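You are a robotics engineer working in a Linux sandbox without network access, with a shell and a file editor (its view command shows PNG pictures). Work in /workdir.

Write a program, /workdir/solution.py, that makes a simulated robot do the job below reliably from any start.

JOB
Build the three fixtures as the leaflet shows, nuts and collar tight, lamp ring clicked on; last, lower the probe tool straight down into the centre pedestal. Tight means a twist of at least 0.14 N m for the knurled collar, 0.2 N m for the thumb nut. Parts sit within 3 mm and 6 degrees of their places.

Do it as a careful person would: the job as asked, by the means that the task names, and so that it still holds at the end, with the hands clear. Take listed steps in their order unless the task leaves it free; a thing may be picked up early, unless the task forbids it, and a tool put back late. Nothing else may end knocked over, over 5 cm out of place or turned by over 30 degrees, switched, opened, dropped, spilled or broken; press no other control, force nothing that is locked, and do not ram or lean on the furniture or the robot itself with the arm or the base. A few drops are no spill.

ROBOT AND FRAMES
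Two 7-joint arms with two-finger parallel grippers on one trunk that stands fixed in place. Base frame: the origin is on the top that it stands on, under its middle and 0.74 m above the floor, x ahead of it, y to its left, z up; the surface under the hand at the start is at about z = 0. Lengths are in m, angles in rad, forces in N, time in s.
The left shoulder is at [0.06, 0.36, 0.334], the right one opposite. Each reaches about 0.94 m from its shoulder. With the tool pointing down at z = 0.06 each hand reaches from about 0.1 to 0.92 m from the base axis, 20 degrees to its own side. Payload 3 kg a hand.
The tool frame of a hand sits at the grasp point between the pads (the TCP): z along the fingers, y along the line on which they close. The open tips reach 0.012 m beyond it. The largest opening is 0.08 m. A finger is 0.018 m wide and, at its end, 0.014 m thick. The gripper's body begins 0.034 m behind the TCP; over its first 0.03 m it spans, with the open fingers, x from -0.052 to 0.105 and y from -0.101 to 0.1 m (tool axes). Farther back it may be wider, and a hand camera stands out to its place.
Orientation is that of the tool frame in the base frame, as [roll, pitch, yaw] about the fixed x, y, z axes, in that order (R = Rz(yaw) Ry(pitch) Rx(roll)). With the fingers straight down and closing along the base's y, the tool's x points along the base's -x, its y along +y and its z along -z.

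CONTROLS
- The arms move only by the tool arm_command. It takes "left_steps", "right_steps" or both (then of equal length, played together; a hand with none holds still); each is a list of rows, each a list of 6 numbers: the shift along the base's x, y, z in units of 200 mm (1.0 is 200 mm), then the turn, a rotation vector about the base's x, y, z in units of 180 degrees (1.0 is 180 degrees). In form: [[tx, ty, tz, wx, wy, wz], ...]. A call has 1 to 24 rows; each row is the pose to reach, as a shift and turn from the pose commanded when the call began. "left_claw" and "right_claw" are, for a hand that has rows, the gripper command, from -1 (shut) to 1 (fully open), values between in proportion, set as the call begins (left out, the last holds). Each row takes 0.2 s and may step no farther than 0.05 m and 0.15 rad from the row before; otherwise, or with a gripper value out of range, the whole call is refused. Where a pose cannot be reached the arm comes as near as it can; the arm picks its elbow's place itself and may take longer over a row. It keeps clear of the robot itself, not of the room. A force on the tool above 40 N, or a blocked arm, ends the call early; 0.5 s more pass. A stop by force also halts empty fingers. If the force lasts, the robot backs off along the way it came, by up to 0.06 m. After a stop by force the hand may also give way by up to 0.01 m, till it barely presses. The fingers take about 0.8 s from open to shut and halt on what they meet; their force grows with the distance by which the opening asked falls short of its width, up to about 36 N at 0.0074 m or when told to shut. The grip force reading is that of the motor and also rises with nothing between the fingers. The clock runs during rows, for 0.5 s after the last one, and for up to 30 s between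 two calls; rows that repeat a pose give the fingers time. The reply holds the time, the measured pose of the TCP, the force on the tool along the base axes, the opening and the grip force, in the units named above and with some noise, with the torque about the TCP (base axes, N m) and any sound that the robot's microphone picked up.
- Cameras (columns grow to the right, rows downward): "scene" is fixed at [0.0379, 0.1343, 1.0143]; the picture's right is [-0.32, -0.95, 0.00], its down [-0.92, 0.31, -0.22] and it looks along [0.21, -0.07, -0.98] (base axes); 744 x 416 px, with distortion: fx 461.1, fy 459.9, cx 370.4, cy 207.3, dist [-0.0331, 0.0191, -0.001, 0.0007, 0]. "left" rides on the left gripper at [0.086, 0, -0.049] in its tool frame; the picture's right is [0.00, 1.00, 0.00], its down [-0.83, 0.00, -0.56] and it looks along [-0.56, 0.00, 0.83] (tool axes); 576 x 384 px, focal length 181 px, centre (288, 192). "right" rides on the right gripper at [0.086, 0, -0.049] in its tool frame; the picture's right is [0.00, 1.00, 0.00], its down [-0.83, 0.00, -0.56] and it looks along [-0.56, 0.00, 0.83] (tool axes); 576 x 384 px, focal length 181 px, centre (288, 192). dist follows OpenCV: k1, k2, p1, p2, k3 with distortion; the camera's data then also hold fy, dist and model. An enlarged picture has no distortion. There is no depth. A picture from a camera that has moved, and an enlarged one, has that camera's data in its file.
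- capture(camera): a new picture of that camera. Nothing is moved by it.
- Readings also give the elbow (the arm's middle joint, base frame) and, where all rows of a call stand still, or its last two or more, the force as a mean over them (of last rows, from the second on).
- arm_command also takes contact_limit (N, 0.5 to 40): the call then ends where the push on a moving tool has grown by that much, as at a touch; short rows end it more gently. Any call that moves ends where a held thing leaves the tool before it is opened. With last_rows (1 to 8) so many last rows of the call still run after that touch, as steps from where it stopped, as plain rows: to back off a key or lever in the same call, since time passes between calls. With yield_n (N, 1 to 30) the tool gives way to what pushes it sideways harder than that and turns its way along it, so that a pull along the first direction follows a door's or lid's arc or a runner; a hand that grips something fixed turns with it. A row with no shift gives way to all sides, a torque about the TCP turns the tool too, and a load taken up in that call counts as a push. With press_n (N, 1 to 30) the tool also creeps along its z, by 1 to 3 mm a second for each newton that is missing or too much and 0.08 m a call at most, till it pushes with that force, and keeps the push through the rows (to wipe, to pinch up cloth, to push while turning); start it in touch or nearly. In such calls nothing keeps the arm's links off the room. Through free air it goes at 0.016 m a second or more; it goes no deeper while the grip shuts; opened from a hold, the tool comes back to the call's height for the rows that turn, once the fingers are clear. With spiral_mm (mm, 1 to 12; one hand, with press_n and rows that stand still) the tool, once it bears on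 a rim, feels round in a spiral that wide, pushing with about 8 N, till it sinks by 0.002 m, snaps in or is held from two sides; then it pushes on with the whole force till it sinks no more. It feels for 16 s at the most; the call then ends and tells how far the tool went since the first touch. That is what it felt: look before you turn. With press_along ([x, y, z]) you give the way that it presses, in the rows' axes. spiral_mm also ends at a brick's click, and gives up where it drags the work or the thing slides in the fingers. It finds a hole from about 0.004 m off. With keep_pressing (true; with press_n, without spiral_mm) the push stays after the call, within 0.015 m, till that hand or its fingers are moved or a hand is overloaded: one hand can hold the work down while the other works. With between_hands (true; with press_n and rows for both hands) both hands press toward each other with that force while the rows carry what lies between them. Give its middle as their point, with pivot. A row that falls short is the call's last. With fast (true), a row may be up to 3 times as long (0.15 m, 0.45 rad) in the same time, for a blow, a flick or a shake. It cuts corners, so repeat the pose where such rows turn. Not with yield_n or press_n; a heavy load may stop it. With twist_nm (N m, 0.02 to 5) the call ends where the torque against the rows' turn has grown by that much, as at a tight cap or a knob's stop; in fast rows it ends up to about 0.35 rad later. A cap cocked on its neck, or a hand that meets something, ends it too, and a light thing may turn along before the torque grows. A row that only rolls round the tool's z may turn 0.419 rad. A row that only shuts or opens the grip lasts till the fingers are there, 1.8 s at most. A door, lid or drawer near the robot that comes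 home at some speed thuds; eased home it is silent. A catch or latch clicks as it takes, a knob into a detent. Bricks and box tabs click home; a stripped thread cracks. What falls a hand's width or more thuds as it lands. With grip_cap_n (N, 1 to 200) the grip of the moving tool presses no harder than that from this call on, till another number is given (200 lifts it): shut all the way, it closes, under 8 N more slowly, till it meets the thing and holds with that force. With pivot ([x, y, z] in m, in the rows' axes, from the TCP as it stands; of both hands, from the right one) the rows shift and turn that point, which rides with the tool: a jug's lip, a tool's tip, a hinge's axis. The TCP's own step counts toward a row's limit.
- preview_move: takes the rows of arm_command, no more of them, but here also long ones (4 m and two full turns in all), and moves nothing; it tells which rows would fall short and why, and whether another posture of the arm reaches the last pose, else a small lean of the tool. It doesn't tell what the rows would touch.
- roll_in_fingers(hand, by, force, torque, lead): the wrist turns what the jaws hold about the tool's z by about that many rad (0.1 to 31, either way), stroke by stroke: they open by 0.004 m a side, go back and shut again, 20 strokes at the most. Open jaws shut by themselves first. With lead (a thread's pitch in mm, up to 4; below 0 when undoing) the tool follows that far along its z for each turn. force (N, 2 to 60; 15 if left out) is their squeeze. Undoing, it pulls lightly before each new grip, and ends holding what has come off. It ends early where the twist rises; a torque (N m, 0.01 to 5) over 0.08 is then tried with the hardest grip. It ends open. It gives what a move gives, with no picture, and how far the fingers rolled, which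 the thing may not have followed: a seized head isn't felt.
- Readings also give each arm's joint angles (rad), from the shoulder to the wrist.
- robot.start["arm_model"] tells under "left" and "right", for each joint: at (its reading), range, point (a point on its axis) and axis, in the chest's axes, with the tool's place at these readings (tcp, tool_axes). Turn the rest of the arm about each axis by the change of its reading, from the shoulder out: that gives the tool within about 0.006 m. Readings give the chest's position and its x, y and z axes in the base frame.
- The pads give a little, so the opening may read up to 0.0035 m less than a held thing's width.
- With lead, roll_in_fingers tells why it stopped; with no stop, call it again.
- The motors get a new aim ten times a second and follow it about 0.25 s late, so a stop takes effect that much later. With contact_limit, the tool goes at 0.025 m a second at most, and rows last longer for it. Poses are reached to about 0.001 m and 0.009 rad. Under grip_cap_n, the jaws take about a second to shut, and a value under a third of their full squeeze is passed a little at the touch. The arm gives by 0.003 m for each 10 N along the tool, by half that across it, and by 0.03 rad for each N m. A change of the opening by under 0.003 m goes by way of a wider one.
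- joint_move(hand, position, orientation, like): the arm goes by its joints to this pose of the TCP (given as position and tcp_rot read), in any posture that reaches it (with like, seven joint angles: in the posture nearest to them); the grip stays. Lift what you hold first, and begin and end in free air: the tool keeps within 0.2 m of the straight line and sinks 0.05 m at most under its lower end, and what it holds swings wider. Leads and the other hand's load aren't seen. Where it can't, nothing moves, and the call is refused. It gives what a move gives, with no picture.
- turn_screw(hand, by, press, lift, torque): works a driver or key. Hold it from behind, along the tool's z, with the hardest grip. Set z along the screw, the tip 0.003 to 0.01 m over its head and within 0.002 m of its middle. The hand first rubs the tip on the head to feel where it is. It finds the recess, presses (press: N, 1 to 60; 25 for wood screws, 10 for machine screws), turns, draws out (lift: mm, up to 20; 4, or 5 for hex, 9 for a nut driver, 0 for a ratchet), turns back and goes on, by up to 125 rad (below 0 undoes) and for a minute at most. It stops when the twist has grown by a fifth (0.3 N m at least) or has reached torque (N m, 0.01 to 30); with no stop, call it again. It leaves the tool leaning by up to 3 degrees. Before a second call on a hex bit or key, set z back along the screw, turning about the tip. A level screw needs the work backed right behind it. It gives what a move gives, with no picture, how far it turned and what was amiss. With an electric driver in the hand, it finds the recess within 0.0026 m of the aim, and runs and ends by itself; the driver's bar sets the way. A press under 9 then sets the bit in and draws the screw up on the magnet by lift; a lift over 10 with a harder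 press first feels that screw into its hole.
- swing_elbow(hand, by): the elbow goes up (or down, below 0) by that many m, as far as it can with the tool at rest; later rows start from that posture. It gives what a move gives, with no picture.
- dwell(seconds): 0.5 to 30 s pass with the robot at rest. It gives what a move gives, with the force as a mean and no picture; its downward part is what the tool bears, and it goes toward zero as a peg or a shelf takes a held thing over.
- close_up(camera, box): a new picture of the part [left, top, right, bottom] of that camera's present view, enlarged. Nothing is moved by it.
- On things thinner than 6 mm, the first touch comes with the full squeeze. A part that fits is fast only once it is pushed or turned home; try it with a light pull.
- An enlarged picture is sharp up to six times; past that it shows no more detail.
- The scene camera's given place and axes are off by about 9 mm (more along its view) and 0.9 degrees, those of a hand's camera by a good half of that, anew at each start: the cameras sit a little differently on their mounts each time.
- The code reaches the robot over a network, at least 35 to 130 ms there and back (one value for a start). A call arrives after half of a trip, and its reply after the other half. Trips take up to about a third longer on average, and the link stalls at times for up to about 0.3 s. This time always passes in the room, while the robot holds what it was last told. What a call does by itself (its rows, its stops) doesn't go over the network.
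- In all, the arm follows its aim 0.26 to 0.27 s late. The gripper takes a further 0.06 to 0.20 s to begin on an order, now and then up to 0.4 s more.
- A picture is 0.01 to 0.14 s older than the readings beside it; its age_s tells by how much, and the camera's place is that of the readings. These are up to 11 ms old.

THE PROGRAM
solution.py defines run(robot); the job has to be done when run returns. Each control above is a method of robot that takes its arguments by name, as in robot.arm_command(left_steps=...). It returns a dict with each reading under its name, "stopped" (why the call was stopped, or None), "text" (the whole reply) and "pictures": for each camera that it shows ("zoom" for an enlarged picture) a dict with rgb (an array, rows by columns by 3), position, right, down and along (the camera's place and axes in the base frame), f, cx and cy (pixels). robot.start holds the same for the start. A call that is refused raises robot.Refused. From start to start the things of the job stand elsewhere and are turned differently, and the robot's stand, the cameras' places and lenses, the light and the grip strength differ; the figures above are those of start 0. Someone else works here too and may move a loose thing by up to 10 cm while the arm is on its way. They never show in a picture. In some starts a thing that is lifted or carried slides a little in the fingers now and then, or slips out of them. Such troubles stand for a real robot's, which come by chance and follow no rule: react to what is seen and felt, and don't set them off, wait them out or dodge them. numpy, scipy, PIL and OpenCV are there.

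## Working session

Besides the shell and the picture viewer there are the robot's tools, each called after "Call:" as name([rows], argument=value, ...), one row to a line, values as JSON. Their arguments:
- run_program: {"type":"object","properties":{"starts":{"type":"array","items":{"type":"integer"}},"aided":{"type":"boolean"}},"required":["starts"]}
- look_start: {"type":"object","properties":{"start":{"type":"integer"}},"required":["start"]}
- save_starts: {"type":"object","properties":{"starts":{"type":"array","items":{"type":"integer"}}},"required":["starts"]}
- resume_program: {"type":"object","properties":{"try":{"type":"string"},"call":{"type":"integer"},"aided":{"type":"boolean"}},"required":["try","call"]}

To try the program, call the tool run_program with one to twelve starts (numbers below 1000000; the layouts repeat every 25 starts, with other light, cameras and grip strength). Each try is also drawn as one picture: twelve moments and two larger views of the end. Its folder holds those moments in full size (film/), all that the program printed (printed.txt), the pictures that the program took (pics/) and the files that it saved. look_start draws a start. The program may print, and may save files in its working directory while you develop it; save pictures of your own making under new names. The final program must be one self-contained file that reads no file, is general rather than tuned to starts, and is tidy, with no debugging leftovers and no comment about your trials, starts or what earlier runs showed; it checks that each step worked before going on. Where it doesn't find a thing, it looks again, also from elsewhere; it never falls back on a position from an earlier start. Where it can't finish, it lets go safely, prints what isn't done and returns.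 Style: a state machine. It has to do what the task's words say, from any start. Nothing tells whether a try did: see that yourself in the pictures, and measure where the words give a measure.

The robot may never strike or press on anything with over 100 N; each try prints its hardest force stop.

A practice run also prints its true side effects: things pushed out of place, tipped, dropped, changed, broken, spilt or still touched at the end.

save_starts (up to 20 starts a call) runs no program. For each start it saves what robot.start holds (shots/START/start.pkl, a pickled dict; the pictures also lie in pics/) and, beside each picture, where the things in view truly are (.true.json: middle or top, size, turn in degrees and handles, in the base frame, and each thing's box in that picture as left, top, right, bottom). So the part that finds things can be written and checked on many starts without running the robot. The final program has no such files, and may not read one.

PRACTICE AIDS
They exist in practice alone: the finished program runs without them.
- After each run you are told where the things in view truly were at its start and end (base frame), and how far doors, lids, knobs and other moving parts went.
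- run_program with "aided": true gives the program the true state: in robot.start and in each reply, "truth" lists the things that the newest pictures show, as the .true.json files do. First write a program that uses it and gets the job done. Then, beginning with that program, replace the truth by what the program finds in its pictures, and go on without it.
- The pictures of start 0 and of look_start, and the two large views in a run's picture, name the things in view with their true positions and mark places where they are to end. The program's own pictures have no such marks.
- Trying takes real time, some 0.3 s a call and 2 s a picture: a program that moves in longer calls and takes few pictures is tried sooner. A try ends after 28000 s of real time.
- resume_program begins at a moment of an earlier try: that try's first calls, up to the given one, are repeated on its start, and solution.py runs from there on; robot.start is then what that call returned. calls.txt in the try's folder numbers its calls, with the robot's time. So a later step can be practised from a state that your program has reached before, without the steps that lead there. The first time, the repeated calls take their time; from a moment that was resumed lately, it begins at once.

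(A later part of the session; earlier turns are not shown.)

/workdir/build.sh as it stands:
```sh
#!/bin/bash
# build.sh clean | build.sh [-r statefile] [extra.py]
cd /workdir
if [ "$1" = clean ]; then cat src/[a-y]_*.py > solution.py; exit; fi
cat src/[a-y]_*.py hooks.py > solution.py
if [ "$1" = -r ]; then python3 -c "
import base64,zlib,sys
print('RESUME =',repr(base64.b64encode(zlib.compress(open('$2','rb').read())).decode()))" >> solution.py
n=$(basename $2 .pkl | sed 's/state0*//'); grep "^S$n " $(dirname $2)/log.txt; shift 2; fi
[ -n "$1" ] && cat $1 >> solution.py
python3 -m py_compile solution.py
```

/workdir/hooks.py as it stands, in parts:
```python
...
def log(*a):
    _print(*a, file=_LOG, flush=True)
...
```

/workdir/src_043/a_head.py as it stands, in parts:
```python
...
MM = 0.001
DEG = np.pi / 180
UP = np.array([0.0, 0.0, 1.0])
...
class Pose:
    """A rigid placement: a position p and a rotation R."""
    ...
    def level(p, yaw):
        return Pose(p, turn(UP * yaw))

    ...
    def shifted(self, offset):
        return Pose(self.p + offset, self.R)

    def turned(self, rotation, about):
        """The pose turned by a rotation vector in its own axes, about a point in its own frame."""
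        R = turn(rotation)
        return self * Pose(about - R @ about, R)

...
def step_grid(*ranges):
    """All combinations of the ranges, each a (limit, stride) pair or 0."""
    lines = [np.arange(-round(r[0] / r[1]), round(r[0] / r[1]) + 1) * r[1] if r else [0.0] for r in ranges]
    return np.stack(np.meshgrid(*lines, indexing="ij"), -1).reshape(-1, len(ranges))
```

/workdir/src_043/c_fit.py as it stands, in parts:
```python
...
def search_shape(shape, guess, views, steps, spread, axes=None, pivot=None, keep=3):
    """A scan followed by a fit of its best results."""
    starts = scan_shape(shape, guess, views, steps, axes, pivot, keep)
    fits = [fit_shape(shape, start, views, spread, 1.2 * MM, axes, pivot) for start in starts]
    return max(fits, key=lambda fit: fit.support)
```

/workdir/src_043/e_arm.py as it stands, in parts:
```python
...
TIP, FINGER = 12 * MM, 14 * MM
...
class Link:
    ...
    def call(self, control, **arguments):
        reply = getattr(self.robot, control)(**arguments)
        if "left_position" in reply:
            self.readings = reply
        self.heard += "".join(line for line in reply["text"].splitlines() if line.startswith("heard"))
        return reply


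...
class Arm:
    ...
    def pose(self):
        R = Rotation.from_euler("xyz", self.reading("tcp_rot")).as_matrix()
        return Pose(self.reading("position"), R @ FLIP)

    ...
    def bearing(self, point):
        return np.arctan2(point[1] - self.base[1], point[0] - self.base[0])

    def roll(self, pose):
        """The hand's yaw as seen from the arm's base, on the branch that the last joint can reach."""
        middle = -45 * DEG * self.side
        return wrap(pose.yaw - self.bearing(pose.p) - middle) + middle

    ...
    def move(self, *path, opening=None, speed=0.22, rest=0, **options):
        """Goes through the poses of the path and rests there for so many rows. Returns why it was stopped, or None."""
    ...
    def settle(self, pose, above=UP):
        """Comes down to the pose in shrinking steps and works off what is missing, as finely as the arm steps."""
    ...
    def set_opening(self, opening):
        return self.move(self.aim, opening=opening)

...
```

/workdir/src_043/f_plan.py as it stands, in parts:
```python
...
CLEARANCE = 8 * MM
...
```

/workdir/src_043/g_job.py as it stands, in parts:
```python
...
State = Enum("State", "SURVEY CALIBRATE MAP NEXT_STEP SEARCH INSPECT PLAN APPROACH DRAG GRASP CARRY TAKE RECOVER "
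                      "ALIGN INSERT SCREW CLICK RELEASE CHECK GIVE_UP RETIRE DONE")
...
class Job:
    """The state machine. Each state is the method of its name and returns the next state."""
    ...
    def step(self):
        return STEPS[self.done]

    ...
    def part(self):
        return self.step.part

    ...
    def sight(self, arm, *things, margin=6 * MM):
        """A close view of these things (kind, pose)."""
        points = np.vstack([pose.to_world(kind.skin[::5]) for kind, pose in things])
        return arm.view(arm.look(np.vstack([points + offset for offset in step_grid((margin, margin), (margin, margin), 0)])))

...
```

```bash
cd /workdir && cat > x.py <<'E'
def gauge(self):
    arm=self.arm; v=self.sight(arm,(self.part,self.chosen.goal.shifted(UP*0.003)))
    g=self.chosen.goal.shifted(UP*0.004)
    f=search_shape(self.part.shape,g,[v],step_grid(0,0,(6*MM,0.5*MM),0,0,0),[0.2*MM,0.2*MM,2*MM,0.003,0.003,0])
    log('  *nut height %.2f sup %.2f'%((f.pose.p[2]-self.chosen.goal.p[2])*1000,f.support))
def tq(self,n=5):
    out=[]
    for _ in range(n):
        r=self.link.robot.dwell(seconds=0.5); self.link.readings=r; out.append(r[self.arm.hand+'_ft_torque'][2])
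    log('  *TQ %.3f'%np.mean(out),out,'grip',r[self.arm.hand+'_gripper_force'],'o',r[self.arm.hand+'_opening'],'yaw %.1f'%(self.arm.pose.yaw/DEG))
def screw(self):
    arm, twist = self.arm, self.step.twist
    rim = self.chosen.goal.p + UP * (TIP + self.part.height / 2 + 0.5 * MM)
    stroke = min(arm.roll(arm.aim) + (45 * arm.side + 145) * DEG, 145 * DEG)
    arm.move(arm.aim.turned(-UP * stroke, np.zeros(3)), press_n=4, press_along=[0, 0, -1], twist_nm=twist)
    arm.set_opening(self.chosen.grip.width + CLEARANCE)
    for k,by in enumerate((20,10)):
        arm.move(Pose.level(rim, arm.pose.yaw), speed=0.03, rest=1)
        reply = self.link.call("roll_in_fingers", hand=arm.hand, by=by, force=20, torque=twist * 1.5, lead=1.0)
        arm.aim = arm.pose
        gauge(self)
    for k in range(9):
        start=Pose.level(rim+UP*MM*(0,0,0,0,0,0,-2,2,0)[k], arm.bearing(rim)+60*DEG)
        arm.move(start.shifted(UP*0.004)); arm.settle(start)
        arm.set_opening(0)
        st=arm.move(arm.aim.turned(-UP*150*DEG,np.zeros(3)),twist_nm=0.3 if k<8 else 0.6)
        tq(self)
        arm.aim=arm.pose
        arm.set_opening(self.chosen.grip.width + CLEARANCE)
        gauge(self)
    return State.DONE
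Job.screw=screw
_ns=Job.next_step
def next_step(self):
    if self.done==1: self.done=3
    return _ns(self)
Job.next_step=next_step
E
./build.sh x.py
```

```text
(no output)
```

Call:
run_program(starts=[13,6])

```text
start 13: the program ran to its end; ended at 467 s after 224 calls; force stops 0; side effects: none; picture: runs/044_start13/film.png
truly, at the start (base frame, m): chrome barrel middle [0.405, 0.288, 0.022], turned -90.0 degrees; brass core middle [0.405, 0.246, 0.02], turned -90.0 degrees; trial key tool middle [0.405, -0.325, 0.056], turned -90.0 degrees; pedestal block middle [0.279, -0.468, 0.02], turned -98.0 degrees; green cell middle [0.367, 0.381, 0.013], turned -106.0 degrees; spring contact middle [0.405, 0.204, 0.024], turned -90.0 degrees; pedestal barrel middle [0.405, 0.162, 0.035], turned -90.0 degrees; trial probe tool middle [0.405, -0.269, 0.047], turned -90.0 degrees; nest base middle [0.207, -0.321, 0.006], turned -112.0 degrees; reader housing middle [0.314, -0.294, 0.007], turned -71.0 degrees; trial stylus tool middle [0.405, -0.381, 0.047], turned -90.0 degrees; knurled collar middle [0.317, 0.278, 0.007], turned -72.0 degrees; thumb nut middle [0.492, 0.334, 0.009], turned -112.0 degrees; thumb nut middle [0.523, -0.429, 0.009], turned -112.0 degrees; leaflet middle [0.545, -0.04, 0.133], turned -88.0 degrees; notebook middle [0.655, 0.43, 0.007], turned -82.0 degrees
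truly, at the end (base frame, m): rotary base middle [0.31, 0.068, 0.021], turned -90.0 degrees; steel plate middle [0.286, 0.194, 0.003], turned -120.0 degrees; chrome barrel middle [0.405, 0.288, 0.022], turned -90.0 degrees; blue ring middle [0.209, 0.31, 0.005], turned -115.0 degrees; brass core middle [0.405, 0.246, 0.02], turned -90.0 degrees; trial key tool middle [0.405, -0.325, 0.056], turned -90.0 degrees; pedestal block middle [0.279, -0.468, 0.02], turned -98.0 degrees; green cell middle [0.367, 0.381, 0.013], turned -106.0 degrees; spring contact middle [0.405, 0.204, 0.024], turned -90.0 degrees; pedestal barrel middle [0.405, 0.162, 0.035], turned -90.0 degrees; trial probe tool middle [0.405, -0.269, 0.047], turned -90.0 degrees; nest base middle [0.207, -0.321, 0.006], turned -112.0 degrees; reader housing middle [0.314, -0.294, 0.007], turned -71.0 degrees; trial stylus tool middle [0.405, -0.381, 0.047], turned -90.0 degrees; knurled collar middle [0.317, 0.278, 0.007], turned -72.0 degrees; lamp ring middle [0.232, 0.359, 0.005], turned -96.0 degrees

start 6: the program ran to its end; ended at 427 s after 204 calls; force stops 0; side effects: none; picture: runs/044_start6/film.png
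truly, at the start (base frame, m): rotary base middle [0.225, 0.217, 0.009], turned -88.0 degrees; steel plate middle [0.313, 0.253, 0.004], turned -88.0 degrees; chrome barrel middle [0.405, 0.288, 0.022], turned -90.0 degrees; blue ring middle [0.16, 0.289, 0.005], turned -98.0 degrees; brass core middle [0.405, 0.246, 0.02], turned -90.0 degrees; trial key tool middle [0.405, -0.325, 0.056], turned -90.0 degrees; pedestal block middle [0.267, -0.447, 0.02], turned -103.0 degrees; green cell middle [0.289, 0.409, 0.013], turned -95.0 degrees; spring contact middle [0.405, 0.204, 0.024], turned -90.0 degrees; pedestal barrel middle [0.405, 0.162, 0.035], turned -90.0 degrees; trial probe tool middle [0.405, -0.269, 0.047], turned -90.0 degrees; nest base middle [0.205, -0.29, 0.006], turned -70.0 degrees; reader housing middle [0.328, -0.347, 0.007], turned -74.0 degrees; trial stylus tool middle [0.405, -0.381, 0.047], turned -90.0 degrees; knurled collar middle [0.348, 0.326, 0.007], turned -96.0 degrees; lamp ring middle [0.352, 0.387, 0.005], turned -118.0 degrees
truly, at the end (base frame, m): rotary base middle [0.31, 0.068, 0.021], turned -90.0 degrees; steel plate middle [0.313, 0.253, 0.004], turned -88.0 degrees; chrome barrel middle [0.405, 0.288, 0.022], turned -90.0 degrees; blue ring middle [0.16, 0.289, 0.005], turned -98.0 degrees; brass core middle [0.405, 0.246, 0.02], turned -90.0 degrees; trial key tool middle [0.405, -0.325, 0.056], turned -90.0 degrees; pedestal block middle [0.267, -0.447, 0.02], turned -103.0 degrees; green cell middle [0.289, 0.409, 0.013], turned -95.0 degrees; spring contact middle [0.405, 0.204, 0.024], turned -90.0 degrees; pedestal barrel middle [0.405, 0.162, 0.035], turned -90.0 degrees; trial probe tool middle [0.405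, -0.269, 0.047], turned -90.0 degrees; nest base middle [0.205, -0.29, 0.006], turned -70.0 degrees; reader housing middle [0.328, -0.347, 0.007], turned -74.0 degrees; trial stylus tool middle [0.405, -0.381, 0.047], turned -90.0 degrees; knurled collar middle [0.348, 0.326, 0.007], turned -96.0 degrees; lamp ring middle [0.352, 0.387, 0.005], turned -118.0 degrees
```

```bash
cd /workdir; for d in runs/044_start13 runs/044_start6; do sed -n '/SCREW/,$p' $d/log.txt | grep -E "roll_in|TQ|nut height|twist_nm" | sed -E "s/ q\[[^]]*\]//; s/\{'by.*\} ->//" | cut -c1-230; done
```

```text
  *#108 t198 l19  {'press_n': 4, 'press_along': [0, 0, -1], 'twist_nm': 0.2} -> (309.3 36.2 49.0 y170.1 t0.4) o23.7 F[-5.2, 4.7, 3.0] T[0.09, 0.0, 0.01] 
  *#111 t263 l0 roll_in_fingers  (310.1 35.9 42.7 y69.5 t0.9) o37.8 F[-0.2, 0.5, 0.2] T[-0.01, -0.03, 0.02] fingers rolled: 17.453 | strokes: 7
  *nut height 3.44 sup 0.97
  *#114 t314 l0 roll_in_fingers  (309.8 35.8 42.4 y-143.7 t0.6) o37.8 F[-0.5, -0.3, 0.4] T[0.02, -0.01, 0.01] fingers rolled: 10.001 | strokes: 5
  *nut height 1.53 sup 0.98
   #119 t325 l19  {'twist_nm': 0.3} -> (310.1 36.3 44.8 y-142.8 t0.4) o23.7 F[0.1, -3.3, -0.8] T[0.02, -0.03, 0.0] 
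  *TQ 0.012 [0.0, 0.0, 0.04, 0.01, 0.01] grip 29.1 o 0.0237 yaw -142.8
  *nut height 1.21 sup 0.98
   #128 t347 l19  {'twist_nm': 0.3} -> (310.7 36.3 45.3 y-142.5 t0.2) o23.6 F[2.7, 0.7, -0.1] T[-0.01, 0.02, -0.03] 
  *TQ -0.014 [-0.01, -0.04, 0.0, -0.01, -0.01] grip 29.2 o 0.0236 yaw -142.5
  *nut height 0.55 sup 0.93
   #137 t370 l19  {'twist_nm': 0.3} -> (310.7 36.4 43.6 y-141.9 t0.2) o23.7 F[3.1, 0.3, 0.2] T[-0.02, -0.02, 0.18] 
  *TQ 0.080 [0.11, 0.09, 0.07, 0.05, 0.08] grip 28.9 o 0.0237 yaw -142.1
  *nut height 0.44 sup 0.97
  *#145 t388 l19  {'twist_nm': 0.3} -> (309.9 36.1 44.5 y-0.3 t0.1) o23.8 F[-0.6, 0.4, 1.1] T[0.06, 0.07, -0.12] stop row 3: the torque grew by the amount asked
  *TQ 0.010 [-0.07, 0.03, 0.01, 0.04, 0.04] grip 29.2 o 0.0238 yaw 0.1
  *nut height 0.45 sup 0.99
  *#152 t401 l19  {'twist_nm': 0.3} -> (309.9 36.0 45.1 y-2.7 t0.1) o23.8 F[-0.8, 1.0, -0.5] T[-0.12, 0.02, 0.15] stop row 3: the torque grew by the amount asked
  *TQ 0.018 [0.09, 0.02, -0.01, 0.02, -0.03] grip 29.4 o 0.0236 yaw -2.6
  *nut height 0.23 sup 0.98
  *#158 t412 l19  {'twist_nm': 0.3} -> (310.1 36.0 44.6 y-3.6 t0.1) o23.7 F[-0.6, 1.0, 0.6] T[0.08, 0.01, -0.01] stop row 3: the torque grew by the amount asked
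  *TQ 0.050 [0.02, 0.04, 0.11, 0.04, 0.04] grip 28.4 o 0.0237 yaw -3.5
  *nut height 0.32 sup 0.96
  *#165 t425 l19  {'twist_nm': 0.3} -> (310.5 36.0 42.8 y-4.6 t0.0) o23.6 F[-0.8, 0.5, -0.7] T[-0.2, 0.05, 0.14] stop row 3: the torque grew by the amount asked
  *TQ 0.104 [0.12, 0.08, 0.15, 0.13, 0.04] grip 28.4 o 0.0239 yaw -4.4
  *nut height 0.27 sup 1.00
  *#171 t440 l19  {'twist_nm': 0.3} -> (310.1 35.8 47.1 y-98.5 t0.2) o23.8 F[0.0, -1.2, -0.3] T[0.0, -0.05, -0.07] stop row 15: the torque grew by the amount asked
  *TQ 0.052 [0.02, 0.07, 0.07, 0.08, 0.02] grip 29.3 o 0.0237 yaw -98.3
  *nut height 0.46 sup 0.98
   #177 t460 l19  {'twist_nm': 0.6} -> (310.1 36.0 45.2 y-142.4 t0.1) o24.2 F[-2.8, 1.1, 0.3] T[0.02, 0.05, 0.14] 
  *TQ 0.028 [0.1, 0.05, -0.01, 0.03, -0.03] grip 28.5 o 0.0242 yaw -142.6
  *nut height 0.33 sup 0.95
  *#86 t163 l19  {'press_n': 4, 'press_along': [0, 0, -1], 'twist_nm': 0.2} -> (309.8 35.9 49.9 y170.1 t0.4) o23.4 F[-1.4, 0.7, 4.2] T[-0.02, 0.04, 0.02] 
  *#89 t229 l0 roll_in_fingers  (310.5 36.4 41.2 y69.5 t0.9) o38.0 F[0.2, -0.9, 0.1] T[0.01, 0.03, 0.01] fingers rolled: 17.453 | strokes: 7
  *nut height 2.93 sup 0.98
  *#92 t280 l0 roll_in_fingers  (310.3 36.2 43.6 y-143.6 t0.6) o37.5 F[0.4, 0.7, 0.0] T[-0.03, 0.04, 0.01] fingers rolled: 10.001 | strokes: 5
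  *nut height 1.25 sup 0.98
   #97 t291 l19  {'twist_nm': 0.3} -> (310.3 36.0 44.6 y-142.4 t0.2) o23.5 F[2.8, 3.6, 0.0] T[0.0, 0.04, -0.04] 
  *TQ -0.018 [0.02, 0.01, -0.02, -0.05, -0.05] grip 38.1 o 0.0235 yaw -142.3
  *nut height 0.83 sup 0.94
   #106 t313 l19  {'twist_nm': 0.3} -> (310.0 35.7 43.9 y-142.5 t0.1) o23.5 F[-0.3, -4.1, 0.0] T[0.08, 0.05, -0.03] 
  *TQ -0.010 [-0.01, 0.02, -0.02, -0.03, -0.01] grip 37.9 o 0.0235 yaw -142.5
  *nut height 0.48 sup 0.94
   #113 t332 l19  {'twist_nm': 0.3} -> (310.1 36.3 44.7 y-142.0 t0.3) o23.5 F[3.0, -1.3, -0.3] T[0.0, 0.0, 0.13] 
  *TQ 0.048 [0.05, 0.05, 0.07, 0.03, 0.04] grip 37.6 o 0.0235 yaw -142.1
  *nut height 0.11 sup 0.95
  *#122 t350 l19  {'twist_nm': 0.3} -> (310.7 36.0 44.5 y-6.6 t0.3) o23.7 F[0.2, 0.4, -0.6] T[-0.1, 0.04, -0.13] stop row 3: the torque grew by the amount asked
  *TQ -0.014 [-0.11, 0.01, -0.01, 0.05, -0.01] grip 38.0 o 0.0238 yaw -6.2
  *nut height 0.38 sup 0.95
  *#128 t362 l19  {'twist_nm': 0.3} -> (310.2 36.0 45.5 y-8.0 t0.1) o23.5 F[0.4, 0.9, 0.2] T[-0.08, -0.03, -0.14] stop row 3: the torque grew by the amount asked
  *TQ -0.030 [-0.08, 0.03, 0.0, -0.05, -0.05] grip 38.3 o 0.0233 yaw -7.6
  *nut height 0.28 sup 0.94
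  *#134 t373 l19  {'twist_nm': 0.3} -> (309.5 36.2 44.6 y-13.5 t0.0) o23.8 F[-0.3, 0.0, -0.7] T[0.12, -0.05, -0.06] stop row 5: the torque grew by the amount asked
  *TQ -0.004 [-0.06, -0.04, 0.01, -0.02, 0.09] grip 38.0 o 0.0238 yaw -13.3
  *nut height 0.35 sup 0.94
  *#143 t389 l19  {'twist_nm': 0.3} -> (311.1 35.7 43.1 y-14.6 t0.0) o23.7 F[0.9, -0.4, -0.3] T[-0.05, 0.09, -0.08] stop row 4: the torque grew by the amount asked
  *TQ 0.036 [-0.06, 0.11, 0.06, 0.1, -0.03] grip 37.6 o 0.0237 yaw -14.2
  *nut height 0.26 sup 0.95
  *#150 t403 l19  {'twist_nm': 0.3} -> (308.7 36.5 47.8 y-14.6 t0.1) o23.3 F[-0.8, -1.0, 0.9] T[-0.07, 0.07, -0.04] stop row 5: the torque grew by the amount asked
  *TQ 0.028 [0.04, 0.02, 0.05, 0.01, 0.02] grip 38.3 o 0.0233 yaw -14.4
  *nut height 0.32 sup 0.92
   #157 t421 l19  {'twist_nm': 0.6} -> (309.3 35.6 44.6 y-142.0 t0.1) o24.1 F[-3.0, 1.9, 0.3] T[0.12, 0.04, 0.29] 
  *TQ 0.154 [0.17, 0.18, 0.13, 0.18, 0.11] grip 37.8 o 0.0241 yaw -142.3
  *nut height -0.10 sup 0.95
```

```bash
cd /workdir && wc -l src/*.py && cat build.sh && cat x.py
```

```text
   193 src/a_head.py
   124 src/b_parts.py
   280 src/c_fit.py
   308 src/d_find.py
   285 src/e_arm.py
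   455 src/f_plan.py
   574 src/g_job.py
  2219 total
#!/bin/bash
# build.sh clean | build.sh [-r statefile] [extra.py]
cd /workdir
if [ "$1" = clean ]; then cat src/[a-y]_*.py > solution.py; exit; fi
cat src/[a-y]_*.py hooks.py > solution.py
if [ "$1" = -r ]; then python3 -c "
import base64,zlib,sys
print('RESUME =',repr(base64.b64encode(zlib.compress(open('$2','rb').read())).decode()))" >> solution.py
n=$(basename $2 .pkl | sed 's/state0*//'); grep "^S$n " $(dirname $2)/log.txt; shift 2; fi
[ -n "$1" ] && cat $1 >> solution.py
python3 -m py_compile solution.py
def gauge(self):
    arm=self.arm; v=self.sight(arm,(self.part,self.chosen.goal.shifted(UP*0.003)))
    g=self.chosen.goal.shifted(UP*0.004)
    f=search_shape(self.part.shape,g,[v],step_grid(0,0,(6*MM,0.5*MM),0,0,0),[0.2*MM,0.2*MM,2*MM,0.003,0.003,0])
    log('  *nut height %.2f sup %.2f'%((f.pose.p[2]-self.chosen.goal.p[2])*1000,f.support))
def tq(self,n=5):
    out=[]
    for _ in range(n):
        r=self.link.robot.dwell(seconds=0.5); self.link.readings=r; out.append(r[self.arm.hand+'_ft_torque'][2])
    log('  *TQ %.3f'%np.mean(out),out,'grip',r[self.arm.hand+'_gripper_force'],'o',r[self.arm.hand+'_opening'],'yaw %.1f'%(self.arm.pose.yaw/DEG))
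def screw(self):
    arm, twist = self.arm, self.step.twist
    rim = self.chosen.goal.p + UP * (TIP + self.part.height / 2 + 0.5 * MM)
    stroke = min(arm.roll(arm.aim) + (45 * arm.side + 145) * DEG, 145 * DEG)
    arm.move(arm.aim.turned(-UP * stroke, np.zeros(3)), press_n=4, press_along=[0, 0, -1], twist_nm=twist)
    arm.set_opening(self.chosen.grip.width + CLEARANCE)
    for k,by in enumerate((20,10)):
        arm.move(Pose.level(rim, arm.pose.yaw), speed=0.03, rest=1)
        reply = self.link.call("roll_in_fingers", hand=arm.hand, by=by, force=20, torque=twist * 1.5, lead=1.0)
        arm.aim = arm.pose
        gauge(self)
    for k in range(9):
        start=Pose.level(rim+UP*MM*(0,0,0,0,0,0,-2,2,0)[k], arm.bearing(rim)+60*DEG)
        arm.move(start.shifted(UP*0.004)); arm.settle(start)
        arm.set_opening(0)
        st=arm.move(arm.aim.turned(-UP*150*DEG,np.zeros(3)),twist_nm=0.3 if k<8 else 0.6)
        tq(self)
        arm.aim=arm.pose
        arm.set_opening(self.chosen.grip.width + CLEARANCE)
        gauge(self)
    return State.DONE
Job.screw=screw
_ns=Job.next_step
def next_step(self):
    if self.done==1: self.done=3
    return _ns(self)
Job.next_step=next_step
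```

```bash
cd /workdir && cat src/g_job.py | head -420
```

```text
# ---------------------------------------------------------------- the job

State = Enum("State", "SURVEY CALIBRATE MAP NEXT_STEP SEARCH INSPECT PLAN APPROACH DRAG GRASP CARRY TAKE RECOVER "
                      "ALIGN INSERT SCREW CLICK RELEASE CHECK GIVE_UP RETIRE DONE")

# Camera places (x, y to the arm's own side, z) and leans from which an arm overlooks its half of the table.
LOOKOUTS = (((0.31, 0.27, 0.36), 20 * DEG), ((0.42, 0.37, 0.38), 30 * DEG), ((0.33, 0.12, 0.36), 20 * DEG))
TILES = [(left, top, left + 192, top + 128) for left in (96, 288) for top in (0, 128)]
# The order in which things are looked for, and the side of the table that is tried first.
INVENTORY = ((PARTS_RACK, 0), (TOOL_RACK, 1), (NUTS[0], 0), (NUTS[1], 1), (BLUE_RING, 0), (LAMP_RING, 0), (HOUSING, 1),
             (PEDESTAL, 1), (NEST, 1), (ROTARY, 0), (STEEL, 0), (STAND, 0), (CELL, 0), (COLLAR, 0))
# Half the side of a patch of table that is searched at once, and the middles of the patches that cover the table.
PATCH = 0.13
PATCHES = [np.array([x, y, 0]) for x in (0.13, 0.38, 0.62) for y in (-0.48, -0.24, 0, 0.24, 0.48)]
# The share of its edges that confirms a part in one close view, and in two; and the fewest edge points that count.
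SURE, LIKELY, FEWEST = 0.76, 0.57, 80
# By how much a carry may bend to the side, to stay low and over the free table.
BOWS = (0, 0.04, -0.04, 0.08, -0.08, 0.12, -0.12, 0.16, -0.16)
# How far the key turns in the core's slot before it takes the core along.
SLOT_PLAY = 6 * DEG
# How many setbacks, and how many plans in all, one step may take.
SETBACKS, ROUNDS = 12, 60


def on_table(point):
    return 0 < point[0] < 0.7 and abs(point[1]) < 0.62


class Job:
    """The state machine. Each state is the method of its name and returns the next state."""

    def __init__(self, robot):
        self.link = Link(robot)
        self.arms = [Arm(self.link, hand) for hand in HANDS]
        self.scene = Scene(self.arms)
        self.lookouts, self.tiles, self.overviews = iter(LOOKOUTS), {}, {}
        self.done, self.failures, self.rounds, self.fastened, self.problem = 0, 0, 0, False, ""
        self.chosen, self.held, self.unreachable, self.inspected, self.skew = None, None, [], False, 0.0
        self.patches, self.hints, self.leads, self.spots = [], [], [], []

    def run(self, state=State.SURVEY):
        while state is not State.DONE:
            state = self.enter(state)

    def enter(self, state):
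        return getattr(self, state.name.lower())()

    @property
    def step(self):
        return STEPS[self.done]

    @property
    def part(self):
        return self.step.part

    @property
    def arm(self):
        return self.chosen.arm

    def retry(self, problem, state):
        """Notes a setback and goes on in that state, unless there have been too many."""
        print(f"{self.part.name}: {problem}")
        self.failures, self.problem = self.failures + 1, problem
        return state if self.failures < SETBACKS else State.GIVE_UP

    def seek(self, centre=None):
        """Takes the part off the map and starts a search: round the centre with either arm, then all over the table."""
        known = self.scene.things.pop(self.part, None)
        self.hints, self.leads, self.spots = [self.scene.seat(self.step)] + ([known.pose] if known else []), [], []
        centre = (self.hints[-1].p if centre is None else centre) * [1, 1, 0]
        patches = sorted(PATCHES, key=lambda patch: np.linalg.norm(patch - centre))
        self.patches = [(centre, 0), (centre, 1)] + [(patch, rank) for rank in (0, 1) for patch in patches]
        return State.SEARCH

    # ------------------------------------------------------------ moving and looking

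    def travel(self, arm, *path, opening=None, rest=2):
        """Goes up, across and down to the first pose, ready for the others. Returns why it was stopped, or None."""
        load = (self.part, self.held) if self.held and arm is self.arm else None
        if abs(arm.joints[2]) > 0.8 and not load:
            self.untangle(arm)
        ways = [(True, BOWS), (True, [0]), (False, [0])] if load else [(False, [0]), (True, [0]), (True, BOWS)]
        for number, (gentle, bows) in enumerate(ways * 2):
            if number == len(ways) and not self.sidestep(arm, load):
                break
            joints = arm.upright if gentle else arm.joints
            route = self.scene.route(arm, arm.aim, joints, list(path), max(arm.opening, opening or 0), load, bows)
            if route is None:
                continue
            stopped = np.linalg.norm(route.up[-1].p - arm.aim.p) > 2 * MM and arm.move(*route.up, speed=0.12)
            if not stopped and gentle:
                stopped = arm.glide(route.down[0], route.joints_up, route.joints_over, route.bow)
            elif not stopped:
                stopped = arm.swing(route.down[0], route.joints_over)
            if not stopped and (len(path) == 1 or arm.can_follow(*route.down[1:], *path[1:])):
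                return arm.move(*route.down[1:], opening=opening, rest=rest)
            if stopped and stopped != NO_WAY:
                return stopped
        return NO_WAY

    def untangle(self, arm):
        """Brings an elbow that has wandered to the side upright again, with the hand well above the table."""
        for back in (0, 0.05, 0.1):
            point = np.r_[arm.aim.p[:2], max(arm.aim.p[2], 0.2)] - [back, 0, 0]
            route = self.scene.route(arm, arm.aim, arm.joints, [hand_pose(point, arm.bearing(point))], arm.opening)
            if route and not (arm.move(*route.up, speed=0.12) or arm.swing(route.down[0], route.joints_over)):
                return

    def sidestep(self, arm, load):
        """Takes a hand that is close to the mast or the other arm a step into the open. Returns whether it did."""
        clear, apart = self.scene.clearance(arm.opening, load), arm.apart(arm.aim)
        paths = [[arm.aim.shifted(UP * rise + turn(UP * way * DEG)[:, 0] * length) for length in (0, 0.05)]
                 for rise, way in product((0.005, 0.02, 0.06, 0.1), range(0, 360, 45))]
        for path in sorted(paths, key=lambda path: path[1].p[2] / 4 - arm.apart(path[1])) if apart < 0.1 else ():
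            if arm.apart(path[1]) > apart + 0.02 and all(map(clear, path)) and arm.can_follow(*path):
                return not arm.move(*path, speed=0.1)
        return False

    def park(self, arm):
        rest = hand_pose((0.36, 0.64 * arm.side, 0.28), 20 * DEG * arm.side)
        return self.travel(arm, rest, rest=0) if np.linalg.norm(arm.pose.p - rest.p) > 0.01 else None

    def make_way(self, arm):
        """Parks the other arm. Returns why that was stopped, or None."""
        return self.park(self.arms[arm is self.arms[0]])

    def overlook(self, arm, place, lean):
        """Pictures of the arm's half of the table from one of the lookouts."""
        arm.move(arm.pose.shifted(UP * max(0.33 - arm.pose.p[2], 0)), arm.eye_at(np.multiply(place, (1, arm.side, 1)), 0, lean), rest=3)
        self.tiles[arm] = [arm.shoot(window) for window in TILES]

    def scan(self, arm, spot):
        """Views of the patch of table round the spot."""
        way, corners = spot - arm.base, np.array([(-1, -1, 0), (-1, 1, 0), (1, -1, 0), (1, 1, 0)]) * (PATCH + self.part.size) / 2
        far, clear = np.linalg.norm(way), self.scene.clearance(FULL_OPENING + 0.04)
        for radius in np.arange(np.clip(far, 0.22, max(far - 0.12, 0.36)), 0.2, -0.06):
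            pose = arm.eye_at(arm.base + unit(way) * radius + UP * 0.3, arm.bearing(spot), 25 * DEG)
            if arm.apart(pose) > 0.03 and clear(pose) and not (self.make_way(arm) or self.travel(arm, pose, opening=FULL_OPENING, rest=3)):
                return self.masked([arm.view(arm.look(spot + middle + corners)) for middle in corners])
        return []

    def masked(self, views):
        return [masked(view, self.part, self.scene.others(self.part), self.scene.fittings) for view in views]

    def spot(self, kind, arm, zone=None):
        """Looks for a thing in the arm's newest overview and enters it in the scene."""
        zone = np.array([(0.08, 0), (0.53, 0.52 * arm.side)]) if zone is None else zone
        finder = find_rack if kind in (PARTS_RACK, TOOL_RACK, STAND) else find_loose
        others = self.scene.others(kind, *{STAND: [STEEL], STEEL: [STAND]}.get(kind, ()))
        fit = finder(kind, [arm.view(shot) for shot in self.tiles[arm]], zone, others)
        if fit:
            self.scene[kind] = fit.pose
            for part, u, z in SLOTS.get(kind, ()):
                self.scene[part] = fit.pose * Pose((u * MM, 0, z * MM))
        return bool(fit)

    def sight(self, arm, *things, margin=6 * MM):
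        """A close view of these things (kind, pose)."""
        points = np.vstack([pose.to_world(kind.skin[::5]) for kind, pose in things])
        return arm.view(arm.look(np.vstack([points + offset for offset in step_grid((margin, margin), (margin, margin), 0)])))

    def refine(self, kind, guess, views, shift, also=()):
        """The pose of a resting thing that may be so far from the guess."""
        views = [view.behind(self.scene.blockers(kind, guess.p) + list(also)) for view in views]
        swing = min(shift / kind.reach, 6 * DEG) if kind.period or guess.tilt > 30 * DEG else 0
        steps = step_grid((shift, 0.75 * MM), (shift, 0.75 * MM), 0, 0, 0, swing and (swing, 1.5 * DEG))
        spread = [shift, shift, 0.15 * MM, 0.003, 0.003, swing]
        return search_shape(kind.shape, guess, views, steps, spread, pivot=guess.to_world(kind.middle), keep=2)

    def recognise(self, guesses, views, shift):
        """The best fit of the part near one of the guesses, of which the first is the likeliest."""
        fits = [self.refine(self.part, guess, views, shift) for guess in guesses]
        return max(fits, key=lambda fit: fit.evidence + 0.02 * fit.count * (fit is fits[0]))

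    def slanted(self, guess, views):
        """The fit of the part if it lies on or against another thing."""
        start = Pose.level(guess.p, guess.yaw) if guess.tilt < 30 * DEG else guess
        return find_slanted(self.part, start.shifted(UP * 4 * MM), views, 7.5 * MM, 24 * DEG, 6)

    def in_hand(self, view):
        """The held part's fit."""
        guess, shape, frame = view.hand * self.held, self.part.shape, (view.hand.R, view.hand.p)
        spread = np.array([0.5 * MM, 0.25 * MM, 0.3 * MM, 0.004, 0.01, 0.004 * bool(self.part.period)])
        firm = fit_shape(shape, guess, [view], spread, 1.2 * MM, *frame)
        steps = step_grid((4 * MM, MM), 0, (8 * MM, MM), 0, (12 * DEG, 3 * DEG), 0)
        slid = search_shape(shape, guess, [view], steps, spread * [2, 1, 10, 1, 6, 1], *frame)
        return slid if slid.support > firm.support + 0.25 else firm

    def in_both_views(self, guess, views):
        """The fit of a part that one hand holds up to the other."""
        hand = self.arm.pose
        steps = step_grid((6 * MM, 1.5 * MM), (1.5 * MM, 1.5 * MM), (6 * MM, 1.5 * MM), 0, (16 * DEG, 4 * DEG), 0)
        return search_shape(self.part.shape, guess, views, steps, [2 * MM, MM, 2 * MM, 0.02, 0.06, 0.02], hand.R, hand.p)

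    def holding(self):
        return self.chosen.grip.fits(self.arm.opening)

    # ------------------------------------------------------------ getting to know the table

    def place_leaflet(self):
        self.scene[LEAFLET] = find_leaflet([arm.view(shot) for arm, shot in self.overviews.items()], self.scene[BASE_PLATE]).pose

    def survey(self):
        """Looks over the table from the next lookout, to find the base plate and the leaflet."""
        lookout = next(self.lookouts, None)
        if lookout is None:
            self.problem = "the base plate was not made out"
            return State.GIVE_UP
        for arm in self.arms:
            self.overlook(arm, *lookout)
            self.overviews[arm] = arm.shoot()
            arm.shots.append(self.overviews[arm])
        plate = find_plate([arm.view(shot) for arm, shot in self.overviews.items()])
        if plate is None:
            return State.SURVEY
        self.scene[BASE_PLATE] = plate
        self.place_leaflet()
        return State.CALIBRATE

    def calibrate(self):
        plates = []
        for arm in self.arms:
            self.make_way(arm)
            plate, shots = self.scene[BASE_PLATE], []
            row = plate.R[:, 0] * np.sign(plate.R[1, 0]) * arm.side
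            for along, roll in ((0.12, 50), (0, 50), (0, -50), (0, -150), (-0.12, -60)):
                point = plate.p + along * row + UP * 0.115
                pose = hand_pose(point, arm.bearing(point) + roll * DEG * arm.side)
                arm.move(*([] if shots else [pose.shifted(UP * 0.06)]), pose, rest=3)
                shots.append(arm.shoot((156, 62, 420, 238)))
            arm.shots += shots
            arm.match_readings()
            result = calibrate([arm.view(shot) for shot in shots], plate)
            arm.move(arm.pose.shifted(UP * 0.08))
            if result is None:
                return State.SURVEY
            arm.mount, self.scene[BASE_PLATE] = result
            plates.append(result[1])
        self.scene[BASE_PLATE] = Pose.level((plates[0].p + plates[1].p) / 2, plates[0].yaw + wrap(plates[1].yaw - plates[0].yaw) / 2)
        return State.MAP

    def map(self):
        self.place_leaflet()
        for kind, side in INVENTORY:
            if not self.spot(kind, self.arms[side]) and kind is not STAND:
                self.spot(kind, self.arms[1 - side])
        return State.NEXT_STEP

    # ------------------------------------------------------------ fetching a part

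    def next_step(self):
        if self.done == len(STEPS):
            return State.RETIRE
        self.failures, self.rounds, self.unreachable, self.inspected = 0, 0, [], False
        self.fastened = not self.step.thread
        if self.part not in self.scene.things:
            return self.seek()
        return State.INSPECT if self.part is STEEL else State.PLAN

    def search(self):
        """Follows up the next lead, or scans the next patch of table for new ones."""
        part = self.part
        if self.leads:
            self.scene[part] = self.leads.pop(0)
            return State.INSPECT
        if not self.patches:
            self.problem = "it was not found"
            return State.GIVE_UP
        spot, rank = self.patches.pop(0)
        views, rated = self.scan(sorted(self.arms, key=lambda arm: np.linalg.norm(spot - arm.base))[rank], spot), []
        for fit in filter(None, self.sightings(views, spot)) if views else ():
            if fit.support > LIKELY - 0.02 and fit.count > FEWEST:
                rated.append((-merit(part, fit, views), fit.pose))
                if rated[-1][0] < -SURE - 0.5:
                    break
        for pose in easiest(rated):
            middle = pose.to_world(part.middle)
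            if len(self.leads) < 4 and all(np.linalg.norm(lead.to_world(part.middle) - middle) > 0.012 for lead in self.leads):
                self.leads.append(pose)
        return State.SEARCH

    def sightings(self, views, spot):
        """Fits of the part in the views of the patch round the spot: where it was, standing, lying, and as a mere shape."""
        part, others = self.part, self.scene.others(*[STAND] * (self.part is STEEL))
        yield from (self.refine(part, hint, views, 3 * MM) for hint in self.hints if np.abs(hint.p - spot)[:2].max() < 1.3 * PATCH)
        zone = spot[:2] + [[-PATCH], [PATCH]]
        yield find_loose(part, views, zone, others)
        yield from propped_fits(part, candidates(part, views, zone, 14 * MM), views, others)
        for rest in part.rests[1:]:
            yield from propped_fits(part, easiest(chain(*(lying_candidates(part, rest, view) for view in views))), views, others)
        for point in strange_spots(part, views, spot, 1.3 * PATCH)[:2]:
            if on_table(point) and all(np.linalg.norm(point - old) > 0.015 for old in self.spots):
                self.spots.append(point)
                yield Fit(self.scene.let_down(part, Pose(point)), LIKELY, 2 * FEWEST)

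    def inspect(self):
        """Measures the part from two sides, since it may lie at a slant or the other way round."""
        part, guess, views = self.part, self.scene[self.part], []
        middle = guess.to_world(part.middle)
        for arm, pose in self.scene.viewpoints(part):
            if len(views) == 2 or views and unit((pose * CAMERA).p - middle) @ unit(views[0].camera.p - middle) > np.cos(35 * DEG):
                continue
            if not (self.make_way(arm) or self.travel(arm, pose, opening=0.04 + CLEARANCE)):
                frame = step_grid((1, 1), (1, 1), 0) @ (pose * CAMERA).R.T * (part.reach + 14 * MM)
                views.append(arm.view(arm.look(middle + frame)))
        fit = self.measure(guess, self.masked(views)) if views else None
        if fit and fit.support > (LIKELY if len(views) == 2 else SURE - 0.06) and fit.count > FEWEST:
            self.scene[part], self.patches, self.inspected = fit.pose, [], True
            return State.PLAN
        if not self.patches:
            return self.retry("it is not where it was", self.seek())
        del self.scene.things[part]
        return State.SEARCH

    def measure(self, guess, views):
        """The best fit of the part near the guess. The less orderly it lies, the better the views have to confirm that."""
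        part = self.part
        fit = self.recognise(lookalikes(part, guess), views, 6 * MM)
        views = [view.behind(self.scene.blockers(part, guess.p)) for view in views]
        for finder in (lambda: self.slanted(fit.pose, views), lambda: self.tumbled(guess, views) if fit.support < SURE else fit):
            free = finder()
            if merit(part, free, views) > merit(part, fit, views) + 0.08 and part.lowest(free.pose) > -2 * MM:
                fit = free
        return fit

    def tumbled(self, guess, views):
        middle = guess.to_world(self.part.middle)
        return find_tumbled(self.part, np.r_[middle[:2], max(middle[2], 16 * MM)], views)

    def feasible(self, plan):
        """Whether the arm has a way to the part and on to its goal."""
        arm, opening = plan.arm, plan.grip.width + CLEARANCE
        pick = self.scene[self.part] * plan.grip.pose
        if any(arm is other and np.linalg.norm(turn_of(pose.R.T @ pick.R)) < 4 * DEG and np.linalg.norm(pose.p - pick.p) < 8 * MM
               for other, pose in self.unreachable):
            return False
        way = self.scene.route(arm, arm.aim, arm.upright, self.descent(plan), opening)
        return bool(way and (plan.purpose is Purpose.DRAG or self.scene.route(
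            arm, pick, way.joints_at_end, self.delivery(plan, plan.grip.pose), opening, (self.part, plan.grip.pose.inv()))))

    def descent(self, plan):
        """The hand's last poses on its way to the part."""
        pick = self.scene[self.part] * plan.grip.pose
        return [pick * HOVER, pick] + [plan.goal * plan.grip.pose] * (plan.purpose is Purpose.DRAG)

    def delivery(self, plan, grip):
        """The hand's last poses on the part's way to its goal."""
        lift = {Purpose.SEAT: self.step.depth + 16 * MM, Purpose.FETCH: 14 * MM, Purpose.PASS: 0}[plan.purpose]
        return [(plan.goal * grip).shifted(UP * lift), plan.goal * grip]

    def seated(self, pose, above=0.0):
        """Whether a part at this pose is in its seat, or no more than so far above it. Tools may lean in their holes."""
        error = self.scene.seat(self.step).inv() * pose
        swing = abs(wrap(error.yaw, self.part.period)) if self.part.period else 0
        play = 2 if self.part in TOOLS else 1
        return (np.linalg.norm(error.p[:2]) < 2.3 * MM * play and -2.3 * MM < error.p[2] < 2.3 * MM + above
                and swing < 4.5 * DEG and error.tilt < 4.5 * DEG * play)

    def plan(self):
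        if self.fastened and self.seated(self.scene[self.part]):
            self.done += 1
            return State.NEXT_STEP
        self.rounds += 1
        self.chosen = next(filter(self.feasible, Planner(self.scene, self.step).plans()), None)
        if self.chosen and self.rounds <= ROUNDS:
            return State.APPROACH
        self.unreachable, self.failures = [], self.failures + 2
        return self.retry("there is no way to grip it", State.INSPECT)

    def approach(self):
        """Brings the hand over the part and takes a close look at it."""
        guess, grip = self.scene[self.part], self.chosen.grip
        stopped = self.make_way(self.arm) or self.travel(self.arm, *self.descent(self.chosen), opening=grip.width + CLEARANCE)
        if stopped:
            self.unreachable.append((self.arm, guess * grip.pose))
            return State.PLAN if stopped == NO_WAY else self.retry(f"the arm did not get there ({stopped})", State.PLAN)
        fit = self.recognise(spins(self.part, guess), [self.sight(self.arm, (self.part, guess))], 6 * MM)
        if fit.support < (LIKELY - 0.08 if self.inspected else SURE):
            return State.INSPECT if fit.support > 0.3 or self.inspected else self.retry("it is not where it was", self.seek())
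        self.scene[self.part] = fit.pose
        if np.linalg.norm(turn_of(fit.pose.R @ guess.R.T)) > 10 * DEG:
            return State.PLAN
        if self.chosen.purpose is Purpose.DRAG:
            return State.DRAG
        if self.scene.effort(self.arm, fit.pose, grip, self.scene.obstacles(self.part, near=fit.pose.p), MM) == np.inf:
            return State.PLAN
        return State.GRASP

    def drag(self):
        """Slides the part along, under the fingertips or ahead of one. It may lag or stray, so it is then looked for anew."""
        arm, pose = self.arm, self.scene[self.part]
        start, shift = pose * self.chosen.grip.pose, (self.chosen.goal.p - pose.p) * [1, 1, 0]
        arm.settle(start * Pose(UP * 12 * MM), start.R[:, 2])
        press = dict(press_n=5, press_along=[0, 0, -1]) if arm.touch(start, 3) else {}
        stopped = arm.move(arm.aim.shifted(shift), speed=0.025, rest=1, contact_limit=14, **press)
        clear = arm.aim.shifted(unit(UP - unit(shift)) * 6 * MM)
        arm.move(clear, clear * HOVER, speed=0.08, rest=2)
        self.unreachable.append((arm, start))
        state = self.seek(pose.p + shift / 2)
        return self.retry("it could not be slid", state) if stopped else state

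    def close_on(self, arm, hand, grip):
        """Takes the part with the hand at this pose. Returns what went wrong, or None."""
        part, back = self.part, hand.R[:, 2]
        overlap = grip.pose.to_local(part.skin)[:, 2].max() + TIP
        arm.settle(hand.shifted(back * (overlap + 3 * MM)), back)
        if arm.touch(hand, 6) and np.linalg.norm(arm.pose.p - hand.p) > np.clip(overlap / 3, 2.2 * MM, 4 * MM):
            return "the fingers met something on their way to it"
        arm.set_opening(0)
        return None if grip.fits(arm.opening) else "the fingers did not close on it"

    def back_off(self, arm, grip, by=HOVER):
        arm.set_opening(max(grip.width + CLEARANCE, arm.opening))
        arm.move(arm.pose * by, speed=0.08, rest=2)

    def grasp(self):
        arm, grip, pose = self.arm, self.chosen.grip, self.scene[self.part]
        problem = self.close_on(arm, pose * grip.pose, grip)
        if problem:
            self.back_off(arm, grip)
```

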